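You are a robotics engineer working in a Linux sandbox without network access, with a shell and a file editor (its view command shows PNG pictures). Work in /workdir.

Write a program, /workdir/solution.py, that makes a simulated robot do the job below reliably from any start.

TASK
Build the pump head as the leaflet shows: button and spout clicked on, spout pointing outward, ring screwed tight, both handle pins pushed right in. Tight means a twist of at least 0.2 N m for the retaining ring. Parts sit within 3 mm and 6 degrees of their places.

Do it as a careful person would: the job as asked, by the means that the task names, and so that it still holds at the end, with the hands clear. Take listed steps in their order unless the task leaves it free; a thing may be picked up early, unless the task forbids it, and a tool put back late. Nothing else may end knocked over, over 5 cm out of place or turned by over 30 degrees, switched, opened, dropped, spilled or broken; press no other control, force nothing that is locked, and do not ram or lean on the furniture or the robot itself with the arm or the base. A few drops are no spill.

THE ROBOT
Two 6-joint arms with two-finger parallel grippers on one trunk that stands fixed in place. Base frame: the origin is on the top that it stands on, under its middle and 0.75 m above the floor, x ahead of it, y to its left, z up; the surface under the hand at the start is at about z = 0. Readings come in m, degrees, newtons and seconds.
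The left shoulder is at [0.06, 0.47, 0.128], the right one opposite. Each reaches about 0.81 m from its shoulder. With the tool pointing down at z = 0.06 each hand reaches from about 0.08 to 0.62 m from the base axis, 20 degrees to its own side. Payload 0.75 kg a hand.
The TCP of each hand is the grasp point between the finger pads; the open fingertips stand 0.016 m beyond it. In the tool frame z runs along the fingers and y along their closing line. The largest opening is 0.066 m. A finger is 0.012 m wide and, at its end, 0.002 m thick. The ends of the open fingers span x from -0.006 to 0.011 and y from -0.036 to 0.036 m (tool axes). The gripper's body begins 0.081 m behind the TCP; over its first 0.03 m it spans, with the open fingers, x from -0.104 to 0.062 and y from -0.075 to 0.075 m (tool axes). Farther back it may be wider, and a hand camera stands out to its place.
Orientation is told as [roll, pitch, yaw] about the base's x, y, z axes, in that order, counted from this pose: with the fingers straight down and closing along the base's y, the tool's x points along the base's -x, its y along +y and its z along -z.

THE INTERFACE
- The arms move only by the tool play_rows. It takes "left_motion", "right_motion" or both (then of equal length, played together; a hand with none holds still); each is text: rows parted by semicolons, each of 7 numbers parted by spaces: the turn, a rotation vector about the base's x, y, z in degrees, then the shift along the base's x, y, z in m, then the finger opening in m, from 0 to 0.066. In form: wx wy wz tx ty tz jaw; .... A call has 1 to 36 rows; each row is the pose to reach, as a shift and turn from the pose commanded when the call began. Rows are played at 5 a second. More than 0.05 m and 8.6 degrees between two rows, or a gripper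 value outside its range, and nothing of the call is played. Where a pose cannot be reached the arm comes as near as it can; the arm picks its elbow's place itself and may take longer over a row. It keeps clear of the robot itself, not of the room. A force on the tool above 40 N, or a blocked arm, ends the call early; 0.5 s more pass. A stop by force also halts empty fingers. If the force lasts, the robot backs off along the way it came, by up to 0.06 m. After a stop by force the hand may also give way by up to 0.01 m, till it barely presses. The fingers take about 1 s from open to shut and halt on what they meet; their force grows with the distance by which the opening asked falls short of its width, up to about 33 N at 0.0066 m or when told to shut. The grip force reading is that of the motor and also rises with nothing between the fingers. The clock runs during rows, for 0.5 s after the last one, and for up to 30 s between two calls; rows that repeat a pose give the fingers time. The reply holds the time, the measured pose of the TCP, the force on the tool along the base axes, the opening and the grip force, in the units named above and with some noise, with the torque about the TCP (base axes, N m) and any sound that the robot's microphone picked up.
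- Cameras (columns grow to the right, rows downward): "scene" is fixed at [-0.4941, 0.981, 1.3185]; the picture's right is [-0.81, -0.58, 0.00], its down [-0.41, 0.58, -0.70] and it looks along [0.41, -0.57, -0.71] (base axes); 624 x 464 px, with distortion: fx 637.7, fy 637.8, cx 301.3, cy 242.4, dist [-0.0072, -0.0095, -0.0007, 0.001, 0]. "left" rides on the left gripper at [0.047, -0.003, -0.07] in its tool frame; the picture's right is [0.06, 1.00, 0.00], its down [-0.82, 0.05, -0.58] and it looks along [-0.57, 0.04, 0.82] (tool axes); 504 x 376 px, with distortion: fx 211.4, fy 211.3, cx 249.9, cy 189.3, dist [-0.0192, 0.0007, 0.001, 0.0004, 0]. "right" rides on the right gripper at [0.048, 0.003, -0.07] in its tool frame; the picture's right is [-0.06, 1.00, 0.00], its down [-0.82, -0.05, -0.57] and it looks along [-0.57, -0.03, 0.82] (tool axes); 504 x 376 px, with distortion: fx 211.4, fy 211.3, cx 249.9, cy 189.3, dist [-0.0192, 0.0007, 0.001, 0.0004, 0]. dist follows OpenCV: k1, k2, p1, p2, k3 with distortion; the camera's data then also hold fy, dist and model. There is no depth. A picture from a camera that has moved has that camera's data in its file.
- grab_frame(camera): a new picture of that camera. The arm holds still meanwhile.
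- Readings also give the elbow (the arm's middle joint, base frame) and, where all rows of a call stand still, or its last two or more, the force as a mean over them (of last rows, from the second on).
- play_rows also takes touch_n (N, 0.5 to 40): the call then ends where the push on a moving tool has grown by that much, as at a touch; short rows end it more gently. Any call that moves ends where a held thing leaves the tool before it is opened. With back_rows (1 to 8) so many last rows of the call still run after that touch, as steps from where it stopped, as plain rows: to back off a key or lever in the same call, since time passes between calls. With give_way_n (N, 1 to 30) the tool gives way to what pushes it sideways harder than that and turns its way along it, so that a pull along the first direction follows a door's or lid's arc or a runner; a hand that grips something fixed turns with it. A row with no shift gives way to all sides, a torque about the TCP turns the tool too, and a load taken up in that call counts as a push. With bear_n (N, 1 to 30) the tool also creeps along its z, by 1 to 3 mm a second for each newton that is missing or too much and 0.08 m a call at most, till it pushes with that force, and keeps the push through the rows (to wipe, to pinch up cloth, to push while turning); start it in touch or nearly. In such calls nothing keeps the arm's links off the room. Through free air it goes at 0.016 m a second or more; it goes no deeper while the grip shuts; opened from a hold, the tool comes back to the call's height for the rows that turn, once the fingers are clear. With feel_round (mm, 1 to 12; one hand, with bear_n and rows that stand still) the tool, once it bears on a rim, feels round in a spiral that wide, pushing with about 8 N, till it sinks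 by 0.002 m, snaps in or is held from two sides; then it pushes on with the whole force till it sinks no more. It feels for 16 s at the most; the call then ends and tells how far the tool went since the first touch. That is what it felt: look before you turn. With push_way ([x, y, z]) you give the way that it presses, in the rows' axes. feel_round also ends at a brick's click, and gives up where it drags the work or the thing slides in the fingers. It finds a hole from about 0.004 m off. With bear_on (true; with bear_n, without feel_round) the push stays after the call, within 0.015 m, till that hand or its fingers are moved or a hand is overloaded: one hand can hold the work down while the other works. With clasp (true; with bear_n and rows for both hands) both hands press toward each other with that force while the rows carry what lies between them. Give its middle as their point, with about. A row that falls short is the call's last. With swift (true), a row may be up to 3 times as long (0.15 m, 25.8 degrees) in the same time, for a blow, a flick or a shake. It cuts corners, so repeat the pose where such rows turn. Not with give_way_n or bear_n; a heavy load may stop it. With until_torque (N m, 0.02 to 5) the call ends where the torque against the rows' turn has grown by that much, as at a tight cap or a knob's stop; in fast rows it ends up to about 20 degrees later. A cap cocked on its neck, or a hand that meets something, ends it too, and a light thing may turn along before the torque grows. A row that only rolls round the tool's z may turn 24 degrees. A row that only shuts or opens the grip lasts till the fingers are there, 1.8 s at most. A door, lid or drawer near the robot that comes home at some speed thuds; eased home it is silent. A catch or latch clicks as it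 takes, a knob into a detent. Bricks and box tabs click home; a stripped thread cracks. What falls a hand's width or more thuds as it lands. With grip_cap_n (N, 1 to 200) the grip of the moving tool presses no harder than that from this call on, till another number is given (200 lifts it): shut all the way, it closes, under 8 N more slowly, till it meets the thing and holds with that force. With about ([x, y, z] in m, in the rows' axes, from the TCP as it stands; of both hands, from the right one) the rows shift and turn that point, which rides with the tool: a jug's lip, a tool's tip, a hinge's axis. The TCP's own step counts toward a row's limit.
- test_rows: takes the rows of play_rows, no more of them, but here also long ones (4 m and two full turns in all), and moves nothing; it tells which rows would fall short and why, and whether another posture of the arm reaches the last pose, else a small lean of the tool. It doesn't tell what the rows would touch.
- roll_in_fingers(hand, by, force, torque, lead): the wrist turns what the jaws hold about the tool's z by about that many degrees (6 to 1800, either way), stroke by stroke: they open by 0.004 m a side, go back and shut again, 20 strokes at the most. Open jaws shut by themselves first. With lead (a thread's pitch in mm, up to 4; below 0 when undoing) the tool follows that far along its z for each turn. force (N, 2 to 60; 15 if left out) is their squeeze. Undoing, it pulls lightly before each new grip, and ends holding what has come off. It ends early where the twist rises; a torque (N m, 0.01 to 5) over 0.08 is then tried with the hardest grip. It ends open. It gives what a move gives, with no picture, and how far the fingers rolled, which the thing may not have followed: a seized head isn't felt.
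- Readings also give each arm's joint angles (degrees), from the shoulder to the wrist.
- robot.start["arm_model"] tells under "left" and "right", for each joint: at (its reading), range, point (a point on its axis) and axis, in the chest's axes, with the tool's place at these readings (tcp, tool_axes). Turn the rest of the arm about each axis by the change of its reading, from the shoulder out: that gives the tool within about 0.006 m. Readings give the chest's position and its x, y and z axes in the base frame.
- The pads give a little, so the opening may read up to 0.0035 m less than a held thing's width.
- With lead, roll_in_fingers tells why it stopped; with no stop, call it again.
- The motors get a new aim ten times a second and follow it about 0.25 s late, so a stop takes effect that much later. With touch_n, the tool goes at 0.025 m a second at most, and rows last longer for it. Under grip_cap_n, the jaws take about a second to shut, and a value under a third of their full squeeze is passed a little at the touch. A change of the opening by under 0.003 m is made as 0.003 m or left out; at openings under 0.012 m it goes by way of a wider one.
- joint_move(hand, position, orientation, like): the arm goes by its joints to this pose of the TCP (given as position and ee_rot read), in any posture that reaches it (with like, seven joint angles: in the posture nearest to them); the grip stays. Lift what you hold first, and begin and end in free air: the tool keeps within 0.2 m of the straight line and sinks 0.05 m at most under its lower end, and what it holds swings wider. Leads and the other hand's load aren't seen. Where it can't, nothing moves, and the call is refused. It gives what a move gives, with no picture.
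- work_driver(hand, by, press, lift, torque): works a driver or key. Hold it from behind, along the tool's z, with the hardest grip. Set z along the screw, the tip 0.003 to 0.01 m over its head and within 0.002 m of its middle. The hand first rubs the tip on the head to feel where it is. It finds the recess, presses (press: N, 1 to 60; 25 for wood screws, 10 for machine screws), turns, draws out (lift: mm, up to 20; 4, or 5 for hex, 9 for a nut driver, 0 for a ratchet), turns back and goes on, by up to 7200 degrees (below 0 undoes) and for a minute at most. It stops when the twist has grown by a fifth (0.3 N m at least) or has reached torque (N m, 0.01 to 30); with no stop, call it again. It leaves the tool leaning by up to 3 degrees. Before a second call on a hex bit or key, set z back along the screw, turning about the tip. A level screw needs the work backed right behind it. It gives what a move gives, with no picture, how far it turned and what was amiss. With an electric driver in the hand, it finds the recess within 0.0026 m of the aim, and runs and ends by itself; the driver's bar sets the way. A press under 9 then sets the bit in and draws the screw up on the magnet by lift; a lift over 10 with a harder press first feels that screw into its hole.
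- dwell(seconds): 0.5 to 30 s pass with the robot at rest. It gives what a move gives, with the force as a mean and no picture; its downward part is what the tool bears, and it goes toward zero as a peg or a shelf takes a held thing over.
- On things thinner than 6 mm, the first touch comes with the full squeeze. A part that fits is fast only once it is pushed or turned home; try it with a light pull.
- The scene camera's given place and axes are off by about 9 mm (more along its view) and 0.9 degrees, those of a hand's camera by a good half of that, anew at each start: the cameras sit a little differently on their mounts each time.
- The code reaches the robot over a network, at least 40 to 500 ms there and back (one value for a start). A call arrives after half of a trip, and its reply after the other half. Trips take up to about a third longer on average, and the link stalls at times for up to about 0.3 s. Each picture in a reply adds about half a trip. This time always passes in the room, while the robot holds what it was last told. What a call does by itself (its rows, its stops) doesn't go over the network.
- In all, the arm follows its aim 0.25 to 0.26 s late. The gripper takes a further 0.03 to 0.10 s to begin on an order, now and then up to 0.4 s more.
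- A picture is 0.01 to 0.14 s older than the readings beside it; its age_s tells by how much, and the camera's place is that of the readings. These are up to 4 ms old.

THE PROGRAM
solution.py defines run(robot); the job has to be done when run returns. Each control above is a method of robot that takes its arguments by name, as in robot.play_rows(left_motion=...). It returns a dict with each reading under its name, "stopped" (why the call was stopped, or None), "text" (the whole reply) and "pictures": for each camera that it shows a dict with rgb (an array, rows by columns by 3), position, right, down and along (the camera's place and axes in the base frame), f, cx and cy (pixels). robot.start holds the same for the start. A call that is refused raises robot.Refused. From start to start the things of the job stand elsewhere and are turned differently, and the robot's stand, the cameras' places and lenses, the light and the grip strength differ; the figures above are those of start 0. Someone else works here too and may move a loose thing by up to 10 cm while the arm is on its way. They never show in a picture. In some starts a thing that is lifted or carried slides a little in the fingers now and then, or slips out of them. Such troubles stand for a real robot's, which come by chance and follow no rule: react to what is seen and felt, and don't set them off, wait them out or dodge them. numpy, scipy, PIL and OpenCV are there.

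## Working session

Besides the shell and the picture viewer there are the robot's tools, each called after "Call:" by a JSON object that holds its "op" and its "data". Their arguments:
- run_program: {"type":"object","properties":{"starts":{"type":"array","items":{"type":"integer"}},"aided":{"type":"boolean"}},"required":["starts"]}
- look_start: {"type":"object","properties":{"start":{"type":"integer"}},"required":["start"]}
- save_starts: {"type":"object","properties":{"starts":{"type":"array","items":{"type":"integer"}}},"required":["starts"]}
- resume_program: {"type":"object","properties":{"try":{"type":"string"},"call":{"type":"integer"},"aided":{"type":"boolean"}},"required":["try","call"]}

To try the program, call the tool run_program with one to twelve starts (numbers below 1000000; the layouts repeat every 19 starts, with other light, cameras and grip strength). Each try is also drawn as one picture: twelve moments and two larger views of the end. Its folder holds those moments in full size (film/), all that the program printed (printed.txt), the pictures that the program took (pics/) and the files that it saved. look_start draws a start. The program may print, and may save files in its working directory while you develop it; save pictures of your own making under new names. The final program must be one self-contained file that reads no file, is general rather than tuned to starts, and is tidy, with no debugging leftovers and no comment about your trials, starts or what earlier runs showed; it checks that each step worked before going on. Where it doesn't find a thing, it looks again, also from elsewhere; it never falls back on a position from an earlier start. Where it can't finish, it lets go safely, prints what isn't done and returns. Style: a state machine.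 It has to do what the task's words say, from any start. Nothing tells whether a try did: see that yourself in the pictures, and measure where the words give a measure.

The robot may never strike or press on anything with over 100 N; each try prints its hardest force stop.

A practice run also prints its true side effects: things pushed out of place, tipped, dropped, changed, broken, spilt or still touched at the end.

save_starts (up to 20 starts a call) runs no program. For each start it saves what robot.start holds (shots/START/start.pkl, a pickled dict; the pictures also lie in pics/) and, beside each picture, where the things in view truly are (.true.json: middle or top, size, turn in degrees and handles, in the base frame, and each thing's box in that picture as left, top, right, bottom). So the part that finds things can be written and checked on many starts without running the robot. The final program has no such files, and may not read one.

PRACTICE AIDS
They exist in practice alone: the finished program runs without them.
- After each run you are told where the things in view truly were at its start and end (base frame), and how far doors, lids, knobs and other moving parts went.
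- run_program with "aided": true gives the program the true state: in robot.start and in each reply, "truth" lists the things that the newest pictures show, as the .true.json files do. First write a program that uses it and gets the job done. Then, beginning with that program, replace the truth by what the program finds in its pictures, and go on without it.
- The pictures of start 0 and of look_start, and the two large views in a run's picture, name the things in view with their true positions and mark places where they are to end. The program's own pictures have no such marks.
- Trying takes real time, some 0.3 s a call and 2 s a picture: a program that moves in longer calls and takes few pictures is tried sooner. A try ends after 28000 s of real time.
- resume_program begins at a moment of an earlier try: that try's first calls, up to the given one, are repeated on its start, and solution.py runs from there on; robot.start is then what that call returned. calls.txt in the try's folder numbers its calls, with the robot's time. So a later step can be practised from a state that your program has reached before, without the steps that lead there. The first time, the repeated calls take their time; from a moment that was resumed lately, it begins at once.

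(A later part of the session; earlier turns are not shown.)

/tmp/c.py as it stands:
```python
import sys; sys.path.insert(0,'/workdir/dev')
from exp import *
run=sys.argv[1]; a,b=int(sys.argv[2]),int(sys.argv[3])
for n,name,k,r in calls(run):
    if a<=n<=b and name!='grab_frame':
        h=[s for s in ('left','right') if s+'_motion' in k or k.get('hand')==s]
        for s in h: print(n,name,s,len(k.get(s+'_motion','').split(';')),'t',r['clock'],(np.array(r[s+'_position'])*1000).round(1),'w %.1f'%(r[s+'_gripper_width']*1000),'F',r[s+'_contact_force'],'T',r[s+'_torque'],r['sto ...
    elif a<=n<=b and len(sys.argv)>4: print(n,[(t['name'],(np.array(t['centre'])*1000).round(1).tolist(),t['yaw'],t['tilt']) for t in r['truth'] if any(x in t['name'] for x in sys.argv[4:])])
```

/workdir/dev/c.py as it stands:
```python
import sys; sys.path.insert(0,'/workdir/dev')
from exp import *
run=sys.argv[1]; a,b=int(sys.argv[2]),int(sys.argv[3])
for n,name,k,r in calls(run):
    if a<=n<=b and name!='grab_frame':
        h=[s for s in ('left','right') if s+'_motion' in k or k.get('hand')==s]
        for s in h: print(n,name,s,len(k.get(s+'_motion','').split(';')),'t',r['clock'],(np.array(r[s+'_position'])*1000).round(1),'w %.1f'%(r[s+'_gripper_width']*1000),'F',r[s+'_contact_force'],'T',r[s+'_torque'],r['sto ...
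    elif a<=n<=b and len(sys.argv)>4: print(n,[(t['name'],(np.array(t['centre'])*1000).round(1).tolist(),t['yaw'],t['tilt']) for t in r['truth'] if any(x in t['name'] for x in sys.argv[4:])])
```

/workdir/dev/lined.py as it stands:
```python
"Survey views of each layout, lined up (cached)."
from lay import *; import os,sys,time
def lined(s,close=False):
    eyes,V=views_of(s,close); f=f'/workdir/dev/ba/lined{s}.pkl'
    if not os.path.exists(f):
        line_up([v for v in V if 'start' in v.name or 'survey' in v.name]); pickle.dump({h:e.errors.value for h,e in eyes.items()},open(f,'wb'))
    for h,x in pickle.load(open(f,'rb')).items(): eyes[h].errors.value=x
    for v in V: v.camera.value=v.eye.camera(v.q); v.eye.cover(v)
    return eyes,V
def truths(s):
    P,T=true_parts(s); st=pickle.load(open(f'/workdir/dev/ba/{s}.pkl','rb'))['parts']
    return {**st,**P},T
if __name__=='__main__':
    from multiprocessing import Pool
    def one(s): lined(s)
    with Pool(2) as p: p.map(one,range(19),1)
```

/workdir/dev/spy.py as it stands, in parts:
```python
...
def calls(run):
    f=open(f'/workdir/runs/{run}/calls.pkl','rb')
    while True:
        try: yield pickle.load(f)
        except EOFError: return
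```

```bash
cd /workdir; cat dev/d3.py dev/p1.py dev/data.py; ls runs/033_start0 | head -80 | tr '\n' ' '; du -sh runs; df -h . | tail -1
```

```text
from lined import *
from multiprocessing import Pool
class Fake:
    def __init__(s,n): s.start=start(n)
def one(s):
    eyes,V=lined(s); P,T=truths(s); t0=time.time(); out=[f'{s:2d}']
    b=Job(Fake(s))
    for kinds,reaches in ((LARGE,(6,4,3)),(SMALL,(3,2))):
        for th in (t for t in b.things if t.kind in kinds):
            b.locate(th,V); k=th.kind
            tr=[M for n,M in P.items() if n.rstrip('01')==k]; c=SHAPES[k].centre
            good=lambda M:any(np.linalg.norm(apply(M,c)-apply(N,c))<0.014 and ((M[:3,2]@N[:3,2]>0.9 or k in('spring','pin') and M[:3,2]@N[:3,2]<-0.9 and (k!='pin' or s==9)) and (k in ROUND or M[:3,0]@N[:3,0]>0.95)) for N in tr)
            bad=[x for x in find.last if not good(x.value)]; f=lambda x:'%d/%d'%(100*x.score,100*x.notes[1])
            out.append(k[:4]+(' ' if good(th.value) else ' XX' if tr else ' ??')+f(find.last[0])+(' '+f(bad[0]) if bad and bad[0] is not find.last[0] else ''))
            if k=='tray': b.ground=open_ground(V,b.standing())
        bundle(V,b.standing(),reaches)
    b.ground=open_ground(V,b.standing())
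    pickle.dump(([(t.kind,t.value) for t in b.things],b.ground),open(f'ba/found{s}.pkl','wb'))
    print('|'.join(out),'%ds'%(time.time()-t0),flush=True)
if __name__=='__main__':
    with Pool(2) as p: p.map(one,list(map(int,sys.argv[1:])) or range(19),1)
"Offline: plans every step of every layout, with perfect moves."
from d3 import *
def job(s):
    b=Job(Fake(s)); f,b.ground=pickle.load(open(f'/workdir/dev/ba/found{s}.pkl','rb')); b.scenery=scenery(b.ground)
    for t,(k,M) in zip(b.things,f): t.value=M; t.lost=False
    for a in b.arms: a.q=a.joints(polar(a.side,*PARK))
    return b
def one(s):
    b=job(s); out=[f'{s:2d}']; t0=time.time()
    for step in STEPS:
        if step=='screw': continue
        th=b.part=b.thing(step)
        for k in range(2):
            move=b.pump_move([[b.fittings(th)]] if th else b.pinch_teams())
            if move:
                b.pump.value=move[2]; out.append('M%s(%d,%d,%d)'%(move[0].name[0],*move[2][:2,3]*100,heading(move[2][:3,0])))
            if not th: break
            c,o=b.easiest(b.fittings(th))
            if o: break
            h=b.holds(th,SHIFTING[step]+FITTING[step])
            if not h: break
            a=h[0].arm; q=a.q; a.load,a.grip,a.held=th,h[0].grip,h[0].grip.held; a.q=a.joints(th.value@a.grip.tool); th.value=b.free_spot(a); a.load=None; a.q=q
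            out.append('RELAY%s %.1f (%d,%d)'%(a.name[0],h[0].cost,*th.centre()[:2]*100))
        if th:
            if not o: out.append(step+' NONE'); b.things.remove(th); continue
            out.append('%s %s%s %.1f w%.1f'%(step[:3],o.arm.name[0],'*%d,%d'%tuple(o.route.first.site[[0,2],3]/MM) if o.route.first else '',c,b.lookout_for(o)[0]))
            b.join(th,o.seat)
        else: out.append('pinch %.1f'%min(sum(b.easiest(r)[0] for r in team) for team in b.pinch_teams()))
    print('|'.join(out),'%ds'%(time.time()-t0),flush=True)
if __name__=='__main__':
    with Pool(2) as p: p.map(one,list(map(int,sys.argv[1:])) or range(19),1)
import glob,pickle
def load(s):
    return pickle.load(open(glob.glob(f'/workdir/runs/0{"09" if s<12 else "10"}_start{s}/log.pkl')[0],'rb'))
calls.pkl calls.txt film film.png log.txt lost0630_housing.png lost0672_housing.png lost0695_housing.png lost0743_housing.png lost0766_housing.png lost0814_housing.png lost0837_housing.png m0090_valve.png m0126_spring.png m0172_bellows.png m0222_button.png m0262_ring.png m0451_spout.png m0495_handle.png m0596_pin.png marks.txt p0066_watch.png p0069_watch.png p0073_watch.png p0083_watch.png p0086_watch.png p0112_watch.png p0115_watch.png p0119_watch.png p0122_watch.png p0150_watch.png p0153_watch.png p0159_watch.png p0162_watch.png p0165_watch.png p0168_watch.png p0197_watch.png p0200_watch.png p0205_watch.png p0208_watch.png p0211_watch.png p0214_watch.png p0245_watch.png p0248_watch.png p0255_watch.png p0258_watch.png p0413_watch.png p0416_watch.png p0425_watch.png p0428_watch.png p0431_watch.png p0440_watch.png p0443_watch.png p0472_watch.png p0475_watch.png p0481_watch.png p0484_watch.png p0487_watch.png p0490_watch.png p0518_watch.png p0521_watch.png p0527_watch.png p0533_watch.png p0539_watch.png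 p0552_watch.png p0555_watch.png p0560_watch.png p0570_watch.png p0573_watch.png p0576_watch.png p0583_watch.png p0586_watch.png p0589_watch.png p0592_watch.png pics printed.txt solution.py state_0_survey.pkl state_102_fetch.pkl state_102_insert.pkl 3.0G	runs
/dev/vda        252G  4.6G   77G   6% /
```

View /workdir/start0/pics/000_scene.png

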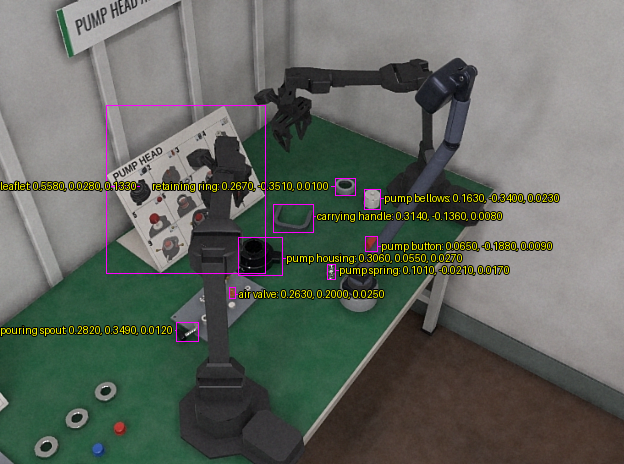

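```bash
cd /workdir; cat dev/exp.py; grep -E "^==|watch|measure|screw_st|press" runs/033_start0/log.txt | cut -c1-170 | sed -n 1,90p
```

```text
"Dev only: checkpoints and reports for experiments."
import sys,time,io,os,glob; from core import *; from spy import *; import core
GALL={(n,k,i,j):g for n,D in (('F',FITTING),('P',SHIFTING)) for k,fs in D.items() for i,f in enumerate(fs) for j,g in enumerate(f)}; GID={id(g):k for k,g in GALL.items()}
class P(pickle.Pickler):
    def persistent_id(s,o): return 'robot' if isinstance(o,Spy) else 'world' if o is WORLD else 'shape' if isinstance(o,Shape) else ('grip',GID[id(o)]) if id(o) in GID else None
class U(pickle.Unpickler):
    def persistent_load(s,k): return s.robot if k=='robot' else WORLD if k=='world' else None if k=='shape' else GALL[k[1]]
    def find_class(s,m,n): return TOP[0] if m=='core' and n in('Fitter','Watch','Hands','Bench','Job') else super().find_class(m,n)
TOP=[[c for c in vars(core).values() if isinstance(c,type) and issubclass(c,Bench)][-1]]
def save(b,tag):
    with open(f'state_{tag}.pkl','wb') as f: P(f).dump((b.robot.n,b))
    open("marks.txt","a").write(f"{tag} {b.robot.n}\n")
def restore(robot,run,tag):
    u=U(open(f'/workdir/runs/{run}/state_{tag}.pkl','rb')); u.robot=robot; n,b=u.load()
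    if robot: robot.n=n
    for t in b.things+list(b.fitted): t.shape=SHAPES[t.kind]
    b.reshape()
    return b
def true(robot,name):
    return [(t['centre'],t['yaw'],t['tilt'],t['foot_top_z']) for t in robot.truth or [] if name in t['name']]
def snap(b,views,name,z=2):
    from lay import draw
    items=[(t.shape,t.value) for t in b.things if not t.lost or t is getattr(b,'part',0) or t is b.pump]
    cv2.imwrite(f'{name}.png',np.hstack([draw(v,items,z) for v in (views if isinstance(views,(list,tuple)) else [views])]))
def rel(robot,name):
    a=true(robot,name); h=true(robot,'housing')
    return (((np.array(a[0][0][:2])-h[0][0][:2])/MM).round().tolist(), a[0][2], a[0][3]) if a and h else (a,h)
NAME=dict(valve='valve',spring='spring',bellows='bellows',button='pump button',ring='retaining',spout='spout',handle='carrying',pin='pin')
def sounds(r): return [l for l in r['text'].split('\n') if not l.startswith(('left_','right_','chest','clock','left joints','right joints'))]
def here(): return os.getcwd().split('start')[-1]
== 0 t 0.0 survey ['valve']
== 48 t 102.4 choose ['valve']
== 48 t 102.4 arrange ['valve']
== 48 t 102.4 fetch ['valve']
== 58 t None fetch ['valve']
== 58 t None insert ['valve']
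    watch [ 0.21  0.63 77.58  0.6   0.17  0.09] sc [0.41 0.43 0.47 0.25] F [ 1.8 -3.2  1.1] true (306 56 111 y-97 t1) | (306 55 27 y120 t0)
    watch [ 0.15 -0.48 20.85  0.45  0.46 -0.28] sc [0.43 0.44 0.59 0.37] F [-0.2 -1.1 -1.4] true (306 55 54 y-97 t1) | (306 55 27 y120 t0)
    watch [-0.36  0.95 14.31  0.77  0.52 -0.13] sc [0.43 0.42 0.6  0.32] F [-2.8  4.9 -2.9] true (305 56 48 y-97 t2) | (306 55 27 y120 t0)
    watch [-0.31 -0.38 15.51  1.09  0.48  1.29] sc [0.42 0.43 0.57 0.41] F [ 0.9  0.1 -1.2] true (306 55 49 y-93 t2) | (306 55 27 y120 t0)
    watch [ 1.07 -1.31  3.11 -3.04 -3.33  0.3 ] sc [0.43 0.42 0.5  0.25] F [ 0.1 -0.9  0. ] true (305 55 36 y-94 t3) | (307 55 27 y120 t0)
== 88 t 190.0 check ['valve']
    measure valve off [ 0.09 -0.21 -0.08 -0.86 -0.94  0.02] sc 0.71 paint 0.84 true (306 55 31 y-87 t0) | (307 55 27 y120 t0)
== 90 t None choose ['spring']
== 90 t None arrange ['spring']
== 90 t None fetch ['spring']
== 102 t None fetch ['spring']
== 102 t None insert ['spring']
    watch [ 1.1   0.21 71.85 -0.13  0.76  0.39] sc [0.38 0.46 0.28 0.21] F [-0.3  1.5 -1.2] true (306 55 109 y-125 t0) | (307 55 27 y120 t0)
    watch [-1.43  0.33 17.09 -1.2   0.87 -0.21] sc [0.39 0.47 0.41 0.41] F [-0.5 -0.4 -0.6] true (308 54 54 y-125 t1) | (307 55 27 y120 t0)
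    watch [ 0.07 -0.06 12.08 -0.43  0.3   0.49] sc [0.4  0.47 0.39 0.42] F [-1.3  1.  -1.8] true (306 55 49 y-125 t2) | (307 55 27 y120 t0)
    watch [ 3.34  1.23  3.26  1.35 -5.81 -0.72] sc [0.4  0.46 0.33 0.21] F [ 2.2 -6.4  0.5] true (307 54 39 y-126 t2) | (307 54 27 y120 t0)
== 124 t 254.9 check ['spring']
    measure spring off [ 0.61  0.81 -0.24  0.9  -0.43 -0.09] sc 0.65 paint 0.86 true (306 53 37 y-126 t0) | (307 54 27 y120 t0)
== 126 t None choose ['bellows']
== 126 t None arrange ['bellows']
== 126 t None fetch ['bellows']
== 140 t None fetch ['bellows']
== 140 t None insert ['bellows']
    watch [-1.23 -1.09 77.19  1.03  1.29  0.11] sc [0.52 0.4  0.64 0.26] F [2.1 3.3 1.5] true (307 56 118 y-5 t0) | (307 54 27 y120 t0)
    watch [-0.57 -0.29 40.9  -0.45 -0.49  0.28] sc [0.51 0.39 0.64 0.7 ] F [-3.3 -6.5 -4. ] true (307 55 84 y-5 t1) | (307 54 27 y120 t0)
    watch [-0.27 -0.13 36.58 -0.22  0.12 -0.02] sc [0.52 0.39 0.61 0.75] F [-2.3 -4.  -3.3] true (307 54 79 y-4 t0) | (307 54 27 y120 t0)
    watch [ 0.29 -0.09 29.07 -0.25 -0.45 -1.77] sc [0.48 0.39 0.63 0.7 ] F [-1.6 -2.9 -1.5] true (307 54 72 y-4 t0) | (307 54 27 y120 t0)
    watch [ 0.67  0.02 13.83  0.27 -0.96 -1.01] sc [0.51 0.38 0.68 0.68] F [4.8 8.9 0.2] true (306 54 57 y-2 t0) | (307 54 27 y120 t0)
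    watch [-0.06  0.09  2.06  0.49  0.01  0.07] sc [0.36 0.38 0.7  0.64] F [-1.6 -2.2 -3.1] true (306 55 44 y-1 t1) | (307 55 27 y120 t0)
== 170 t 335.6 check ['bellows']
    measure bellows off [ 0.19 -0.46  0.45 -0.15 -0.42 -0.13] sc 0.68 paint 0.95 true (306 55 43 y-1 t0) | (307 55 27 y120 t0)
== 172 t None choose ['button']
== 172 t None arrange ['button']
== 172 t None fetch ['button']
== 187 t None fetch ['button']
== 187 t None insert ['button']
    watch [ 0.02  0.03 33.12 -0.73 -3.8  -0.57] sc [0.47 0.41 0.52 0.41] F [ 0.4  1.4 -1.1] true (308 54 100 y19 t0) | (307 55 27 y120 t0)
    watch [ 0.11  0.5  16.45  0.08 -0.34  0.17] sc [0.48 0.4  0.49 0.38] F [ 0.7  1.9 -1.9] true (308 54 83 y19 t4) | (307 55 27 y120 t0)
    watch [-0.18  0.11 11.34 -0.8  -2.35 -0.33] sc [0.48 0.41 0.53 0.33] F [0.9 4.6 0.2] true (307 55 78 y19 t4) | (307 55 27 y120 t0)
    watch [-0.52 -0.17 10.63 -1.34  0.3  -5.44] sc [0.46 0.39 0.5  0.34] F [-0.8 -5.7 -2.2] true (307 55 77 y14 t6) | (307 55 27 y120 t0)
    watch [ 0.08 -0.11 11.07 -0.75 -0.59 -3.26] sc [0.46 0.39 0.56 0.33] F [ 1.5  1.3 -2.2] true (307 54 78 y16 t6) | (307 55 27 y120 t0)
    watch [-0.3  -0.24  4.01 -0.87  0.15 -0.15] sc [0.45 0.42 0.52 0.32] F [2.4 7.  1.2] true (307 55 71 y19 t7) | (307 55 27 y120 t0)
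    press_home True F [-0.3 -3.4 -1.6]
== 220 t 421.5 check ['button']
    measure button off [-0.26  0.07  0.21  0.24 -1.75 -0.29] sc 0.53 paint 0.91 true (308 55 67 y18 t0) | (308 55 27 y120 t0)
== 222 t None choose ['ring']
== 222 t None arrange ['ring']
== 222 t None fetch ['ring']
== 235 t None fetch ['ring']
== 235 t None insert ['ring']
    watch [ 0.07  0.85 43.33  0.24  0.63 -0.98] sc [0.4  0.43 0.58 0.51] F [1.1 1.5 0.5] true (308 54 105 y-148 t1) | (308 55 27 y120 t0)
    watch [ 0.39 -0.64 17.76  0.07  0.08 -0.11] sc [0.4  0.43 0.6  0.6 ] F [3.  7.  1.5] true (307 55 80 y-147 t1) | (308 55 27 y120 t0)
    watch [-0.23 -0.12 12.53 -0.47  0.35  0.83] sc [0.45 0.43 0.6  0.58] F [-2.2 -5.  -3.7] true (308 55 75 y-146 t1) | (308 55 27 y120 t0)
    watch [ 0.15 -0.04 -0.8   0.06 -0.49  0.69] sc [0.52 0.38 0.62 0.62] F [-1.9 -4.1 -2.9] true (307 54 62 y-147 t0) | (307 54 27 y120 t0)
== 260 t 496.8 check ['ring']
    measure ring off [-0.07  0.18 -0.65  0.78 -0.02 -0.26] sc 0.64 paint 0.93 true (307 54 62 y-147 t0) | (307 54 27 y120 t0)
== 262 t None choose ['screw']
== 262 t None screw ['screw']
    screw_stroke False [0.   0.   0.   0.05 0.02 0.05 0.05 0.02 0.07 0.09 0.02 0.07]
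== 300 t None choose ['screw']
== 300 t None screw ['screw']
    screw_stroke False [0.   0.   0.08 0.01 0.03 0.09 0.02 0.06 0.03 0.29 0.33 0.29]
== 330 t None choose ['screw']
== 330 t None screw ['screw']
    screw_stroke True [0.   0.   0.29 0.36 0.32 0.32 0.3  0.35 0.34]
== 356 t None choose ['spout']
== 356 t None arrange ['spout']
== 373 t None fetch ['spout']
== 384 t None fetch ['spout']
== 402 t None fetch ['spout']
== 402 t None insert ['spout']
    watch [-2.46 -1.26 75.04 -0.13 -0.5   1.5 ] sc [0.51 0.43 0.44 0.45] F [-0.2  0.2 -0.5] true (197 -42 110 y-58 t0) | (268 0 27 y-59 t0)
    watch [ 0.29 -1.33 19.    0.02 -1.25 -0.09] sc [0.49 0.44 0.36 0.44] F [ 0.4  3.2 -0.2] true (195 -42 54 y-59 t1) | (268 0 27 y-59 t0)
    watch [-0.01  0.59 13.95  0.34 -0.94 -0.01] sc [0.46 0.42 0.37 0.38] F [ 0.9 -0.4 -1.2] true (196 -44 48 y-59 t2) | (268 0 27 y-59 t0)
    watch [-0.98  0.08 14.16  0.24  1.14 -1.  ] sc [0.46 0.43 0.38 0.32] F [-0.4 -0.4 -1.4] true (196 -43 49 y-59 t2) | (268 0 27 y-59 t0)
    watch [ 0.76 -0.32 14.31 -0.34 -0.82  0.55] sc [0.45 0.43 0.39 0.39] F [-2.  -4.7 -3.2] true (195 -44 49 y-58 t2) | (268 0 27 y-59 t0)
    watch [-0.06  0.35 13.35  0.14 -0.07 -0.71] sc [0.46 0.42 0.38 0.39] F [1.1 3.6 0.6] true (196 -44 48 y-58 t2) | (268 0 27 y-59 t0)
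    watch [ 0.83  0.03  5.02  0.11 -1.76  0.96] sc [0.42 0.43 0.36 0.43] F [ 0.4  2.1 -1.3] true (196 -43 39 y-58 t2) | (268 0 27 y-59 t0)
    press_home True F [1.2 4.2 2.3]
== 449 t 876.7 check ['spout']
    measure spout off [ 0.35  1.33  1.03  1.58 -1.5   0.22] sc 0.42 paint 0.77 true (196 -42 37 y-58 t0) | (268 1 27 y-60 t0)
== 451 t None choose ['handle']
== 451 t None arrange ['handle']
== 451 t None fetch ['handle']
```

```bash
cd /workdir/dev; cat > g1.py <<'E'
from exp import *
for run in sorted(glob.glob('/workdir/runs/*/calls.pkl')):
    run=run.split('/')[-2]; g={'left':[],'right':[]}
    for n,name,k,r in calls(run):
        for s in g:
            if s+'_grip_force' in r and r[s+'_grip_force']>12: g[s].append(r[s+'_grip_force'])
    if g['left'] or g['right']: print(run,{s:np.percentile(v,[10,50,90]).round(1).tolist() for s,v in g.items() if v})
E
python3 g1.py; python3 c.py 033_start0 318 345 retaining housing | cut -c1-200
```

```text
014_start2 {'right': [19.7, 20.0, 20.2]}
014_start4 {'right': [16.5, 16.7, 17.0]}
014_start8 {'right': [25.5, 25.7, 25.9]}
017_start2 {'left': [29.0, 29.0, 29.2], 'right': [28.9, 29.2, 29.3]}
017_start4 {'left': [22.2, 23.0, 23.2]}
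017_start8 {'right': [31.5, 32.9, 33.1]}
018_start8 {'right': [32.7, 33.0, 33.3]}
022_start2 {'left': [28.9, 29.0, 29.3], 'right': [28.6, 29.2, 29.4]}
022_start3 {'left': [32.6, 32.8, 33.2], 'right': [32.6, 32.9, 33.2]}
022_start4 {'left': [22.8, 23.0, 23.4], 'right': [22.8, 22.9, 23.3]}
022_start8 {'left': [32.4, 32.9, 33.2], 'right': [32.7, 33.0, 33.2]}
023_start4 {'right': [22.6, 23.0, 23.4]}
024_start4 {'right': [22.7, 23.0, 23.5]}
025_start4 {'right': [22.5, 22.9, 23.2]}
026_start4 {'left': [23.0, 23.2, 23.4]}
027_start4 {'right': [22.6, 23.1, 23.2]}
028_start4 {'right': [22.9, 23.0, 23.2]}
029_start4 {'right': [22.6, 22.9, 23.2]}
030_start4 {'left': [22.6, 23.1, 23.4], 'right': [22.8, 22.9, 23.1]}
031_start4 {'left': [18.0, 18.3, 18.6]}
033_start0 {'left': [32.5, 33.0, 33.4], 'right': [32.4, 32.9, 33.3]}
033_start10 {'left': [22.6, 23.0, 23.3], 'right': [22.5, 22.9, 23.3]}
033_start2 {'left': [22.8, 29.0, 29.4], 'right': [28.5, 29.0, 29.4]}
033_start4 {'left': [17.4, 22.8, 23.2], 'right': [17.8, 18.2, 18.5]}
318 play_rows left 6 t 622.9 [311.2  65.8  64.4] w 59.4 F [-1.6, 2.2, 13.8] T [-0.32, -0.28, 0.29]  []
319 play_rows left 3 t 624.2 [311.1  65.8  64.4] w 59.4 F [-3.1, 4.5, 0.3] T [-0.3, -0.15, 0.04]  []
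320 play_rows left 3 t 625.8 [311.5  65.4  64.5] w 66.0 F [-0.5, 1.3, -1.2] T [-0.2, -0.09, 0.06]  []
321 play_rows left 8 t 628.2 [310.7  65.5  93. ] w 66.0 F [0.5, -1.2, -2.0] T [0.02, 0.07, 0.03]  []
322 play_rows left 12 t 631.5 [306.   72.  115.2] w 66.0 F [7.9, -10.3, 1.4] T [0.22, 0.09, -0.08]  []
323 play_rows left 11 t 634.5 [291.1 100.5 147.2] w 66.0 F [7.1, -9.2, 1.1] T [0.19, 0.1, -0.09]  []
324 play_rows left 11 t 637.7 [277.9 140.6 168.1] w 66.0 F [6.2, -7.6, 0.5] T [0.11, 0.16, -0.12]  []
325 play_rows left 11 t 640.8 [274.7 157.9 173.1] w 66.0 F [4.1, -2.9, 2.1] T [0.17, 0.15, -0.13]  []
326 [('pump housing', [308.0, 58.0, 27.0], 62.0, 0), ('retaining ring', [308.0, 59.0, 56.0], -21.0, 0)]
327 play_rows left 11 t 644.3 [306.6 145.6 166.5] w 66.0 F [-7.6, 5.1, -3.2] T [0.0, -0.21, 0.11]  []
328 play_rows left 11 t 647.3 [385.5 149.1 156.1] w 66.0 F [-9.6, 4.2, -1.0] T [0.03, -0.15, 0.12]  []
329 play_rows left 11 t 650.3 [417.4 166.6 152.2] w 66.0 F [-6.2, 1.7, -2.4] T [0.0, -0.17, 0.16]  []
330 [('pump housing', [308.0, 58.0, 27.0], 62.0, 0), ('retaining ring', [308.0, 59.0, 56.0], -21.0, 0)]
331 play_rows left 12 t 654.8 [334.   94.3 113.8] w 66.0 F [0.5, 0.1, -4.9] T [0.11, 0.17, -0.07]  []
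332 play_rows left 11 t 657.8 [312.8  66.   98. ] w 66.0 F [-0.2, 0.9, -0.8] T [-0.15, -0.02, -0.01]  []
333 [('pump housing', [308.0, 58.0, 27.0], 62.0, 0), ('retaining ring', [308.0, 59.0, 56.0], -21.0, 0)]
334 play_rows left 6 t 660.5 [312.4  66.7  87.4] w 66.0 F [2.3, -4.2, 1.4] T [0.1, 0.13, -0.03]  []
335 play_rows left 8 t 662.9 [312.5  66.2  71.9] w 66.0 F [-1.1, 2.5, -0.7] T [-0.04, 0.01, -0.03]  []
336 play_rows left 5 t 664.7 [311.5  65.6  72.2] w 66.0 F [-0.9, 1.7, -1.8] T [-0.22, -0.1, 0.05]  []
337 play_rows left 3 t 666.3 [311.6  65.6  72.3] w 59.4 F [-0.2, 0.0, 0.2] T [-0.05, -0.02, 0.02]  []
338 play_rows left 8 t 668.6 [311.7  65.8  72. ] w 59.4 F [2.7, -4.7, 22.7] T [0.25, -0.08, -0.08]  []
339 play_rows left 6 t 670.6 [311.4  66.5  69.1] w 59.4 F [1.3, -2.4, 19.4] T [0.17, -0.08, 0.29]  []
340 play_rows left 6 t 672.6 [311.6  66.8  68.7] w 59.4 F [-1.2, 1.2, 16.8] T [-0.07, -0.26, 0.36]  []
341 play_rows left 6 t 674.6 [311.5  67.1  68.2] w 59.4 F [2.4, -4.7, 20.0] T [0.19, -0.03, 0.32]  []
342 play_rows left 6 t 676.5 [311.3  67.1  67.9] w 59.4 F [1.7, -1.9, 19.6] T [0.13, -0.02, 0.32]  []
343 play_rows left 6 t 678.5 [310.7  68.   67.8] w 59.4 F [-0.8, -0.4, 19.5] T [0.2, -0.13, 0.3]  []
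344 play_rows left 6 t 680.5 [310.8  68.6  67.5] w 59.4 F [-3.7, 5.9, 15.6] T [-0.06, -0.39, 0.35]  []
345 play_rows left 6 t 682.5 [311.2  68.3  67.2] w 59.4 F [0.4, -0.2, 18.6] T [0.14, -0.25, 0.34]  []
```

```bash
cd /workdir/dev; grep -E "screw" ../runs/033_start10/log.txt ../runs/033_start2/log.txt | cut -c1-200; a=$(grep -m1 "screw \[" ../runs/033_start10/log.txt | cut -d' ' -f2); python3 c.py 033_start10 $a $((a+100)) retaining housing | awk '/w 5[0-9]\.|pump/' | cut -c1-130
```

```text
../runs/033_start10/log.txt:== 294 t None choose ['screw']
../runs/033_start10/log.txt:== 294 t None screw ['screw']
../runs/033_start10/log.txt:    screw_stroke False [0.   0.   0.07 0.03 0.02 0.09 0.11 0.1  0.1  0.1  0.07 0.31]
../runs/033_start10/log.txt:== 328 t None choose ['screw']
../runs/033_start10/log.txt:== 328 t None screw ['screw']
../runs/033_start10/log.txt:    screw_stroke False [0.   0.   0.11 0.1  0.08 0.1  0.11 0.11 0.1  0.17 0.28 0.3 ]
../runs/033_start10/log.txt:== 356 t None choose ['screw']
../runs/033_start10/log.txt:== 356 t None screw ['screw']
../runs/033_start10/log.txt:    screw_stroke True [0.   0.   0.35 0.37]
../runs/033_start2/log.txt:== 271 t None choose ['screw']
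../runs/033_start2/log.txt:== 271 t None screw ['screw']
../runs/033_start2/log.txt:    screw_stroke False [0.   0.   0.05 0.08 0.04 0.07 0.07 0.09 0.08 0.08 0.03 0.04]
../runs/033_start2/log.txt:== 307 t None choose ['screw']
../runs/033_start2/log.txt:== 307 t None screw ['screw']
../runs/033_start2/log.txt:    screw_stroke True [0.   0.   0.04 0.04 0.06 0.07 0.05 0.08 0.06 0.4  0.37]
294 [('pump housing', [188.0, 56.0, 27.0], -114.0, 0), ('retaining ring', [189.0, 56.0, 62.0], 9.0, 0)]
303 [('pump housing', [188.0, 56.0, 27.0], -114.0, 0), ('retaining ring', [189.0, 56.0, 62.0], 9.0, 0)]
325 [('pump housing', [187.0, 57.0, 27.0], -133.0, 0), ('retaining ring', [187.0, 56.0, 59.0], 71.0, 0)]
328 [('pump housing', [187.0, 57.0, 27.0], -133.0, 0), ('retaining ring', [187.0, 56.0, 59.0], 71.0, 0)]
332 [('pump housing', [187.0, 57.0, 27.0], -133.0, 0), ('retaining ring', [187.0, 56.0, 59.0], 71.0, 0)]
336 play_rows left 3 t 569.1 [186.6  55.3  70.9] w 59.5 F [-0.3, 0.9, 0.5] T [-0.01, 0.02, 0.01]  []
337 play_rows left 8 t 571.3 [186.6  54.9  70.7] w 59.5 F [0.8, 0.2, 20.1] T [-0.19, -0.02, 0.03]  []
338 play_rows left 6 t 573.1 [186.6  55.3  70. ] w 59.5 F [0.7, 1.5, 18.4] T [-0.21, 0.08, 0.11]  []
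339 play_rows left 6 t 574.9 [186.3  55.4  69.3] w 59.5 F [3.5, -7.2, 22.6] T [0.22, 0.18, 0.1]  []
340 play_rows left 6 t 576.7 [186.3  55.6  68.8] w 59.5 F [0.8, 1.2, 16.3] T [-0.35, 0.01, 0.08]  []
341 play_rows left 6 t 578.5 [186.6  55.7  68.3] w 59.5 F [0.7, -1.3, 19.3] T [0.01, 0.17, 0.1]  []
342 play_rows left 6 t 580.3 [186.7  55.9  67.8] w 59.5 F [0.9, -1.2, 17.8] T [-0.15, 0.16, 0.11]  []
343 play_rows left 6 t 582.1 [186.6  56.2  67.2] w 59.3 F [0.9, 0.4, 15.9] T [-0.19, 0.16, 0.11]  []
344 play_rows left 6 t 583.9 [186.7  56.4  66.7] w 59.3 F [1.0, -0.3, 15.7] T [-0.22, 0.15, 0.1]  []
345 play_rows left 6 t 585.7 [186.5  56.7  66.2] w 59.3 F [0.7, -1.2, 17.4] T [0.03, -0.03, 0.17]  []
346 play_rows left 6 t 587.5 [185.8  57.3  65.8] w 59.3 F [0.8, -3.5, 18.9] T [0.28, 0.03, 0.28]  []
347 play_rows left 6 t 589.4 [185.8  57.6  65.6] w 59.3 F [-1.7, -0.1, 18.1] T [0.14, -0.08, 0.3]  []
348 play_rows left 3 t 590.5 [185.9  57.6  65.6] w 59.3 F [-1.0, 2.4, -0.4] T [-0.05, -0.01, -0.01]  []
353 [('pump housing', [185.0, 59.0, 27.0], -180.0, 0), ('retaining ring', [185.0, 59.0, 56.0], 133.0, 0)]
356 [('pump housing', [185.0, 59.0, 27.0], -180.0, 0), ('retaining ring', [185.0, 59.0, 56.0], 133.0, 0)]
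360 [('pump housing', [185.0, 59.0, 27.0], -180.0, 0), ('retaining ring', [185.0, 59.0, 56.0], 133.0, 0)]
366 play_rows left 6 t 628.7 [186.3  58.9  64.6] w 59.5 F [0.8, -2.6, 18.0] T [-0.04, -0.05, 0.35]  []
367 play_rows left 6 t 630.5 [186.4  59.2  64.4] w 59.5 F [1.5, -3.4, 18.5] T [-0.03, 0.02, 0.37]  []
368 play_rows left 3 t 631.7 [186.5  59.2  64.5] w 59.5 F [0.8, -2.3, 0.2] T [-0.01, -0.01, 0.02]  []
374 [('pump housing', [187.0, 60.0, 27.0], 129.0, 0), ('retaining ring', [186.0, 60.0, 56.0], 82.0, 0)]
377 [('pump housing', [187.0, 60.0, 27.0], 129.0, 0), ('retaining ring', [186.0, 60.0, 56.0], 82.0, 0)]
381 [('pump housing', [187.0, 60.0, 27.0], 129.0, 0), ('retaining ring', [186.0, 60.0, 56.0], 82.0, 0)]
383 [('pump housing', [187.0, 60.0, 27.0], 129.0, 0), ('retaining ring', [186.0, 60.0, 56.0], 82.0, 0)]
389 [('pump housing', [187.0, 60.0, 27.0], 129.0, 0), ('retaining ring', [186.0, 60.0, 56.0], 82.0, 0)]
393 [('pump housing', [187.0, 60.0, 27.0], 129.0, 0), ('retaining ring', [186.0, 60.0, 56.0], 82.0, 0)]
```

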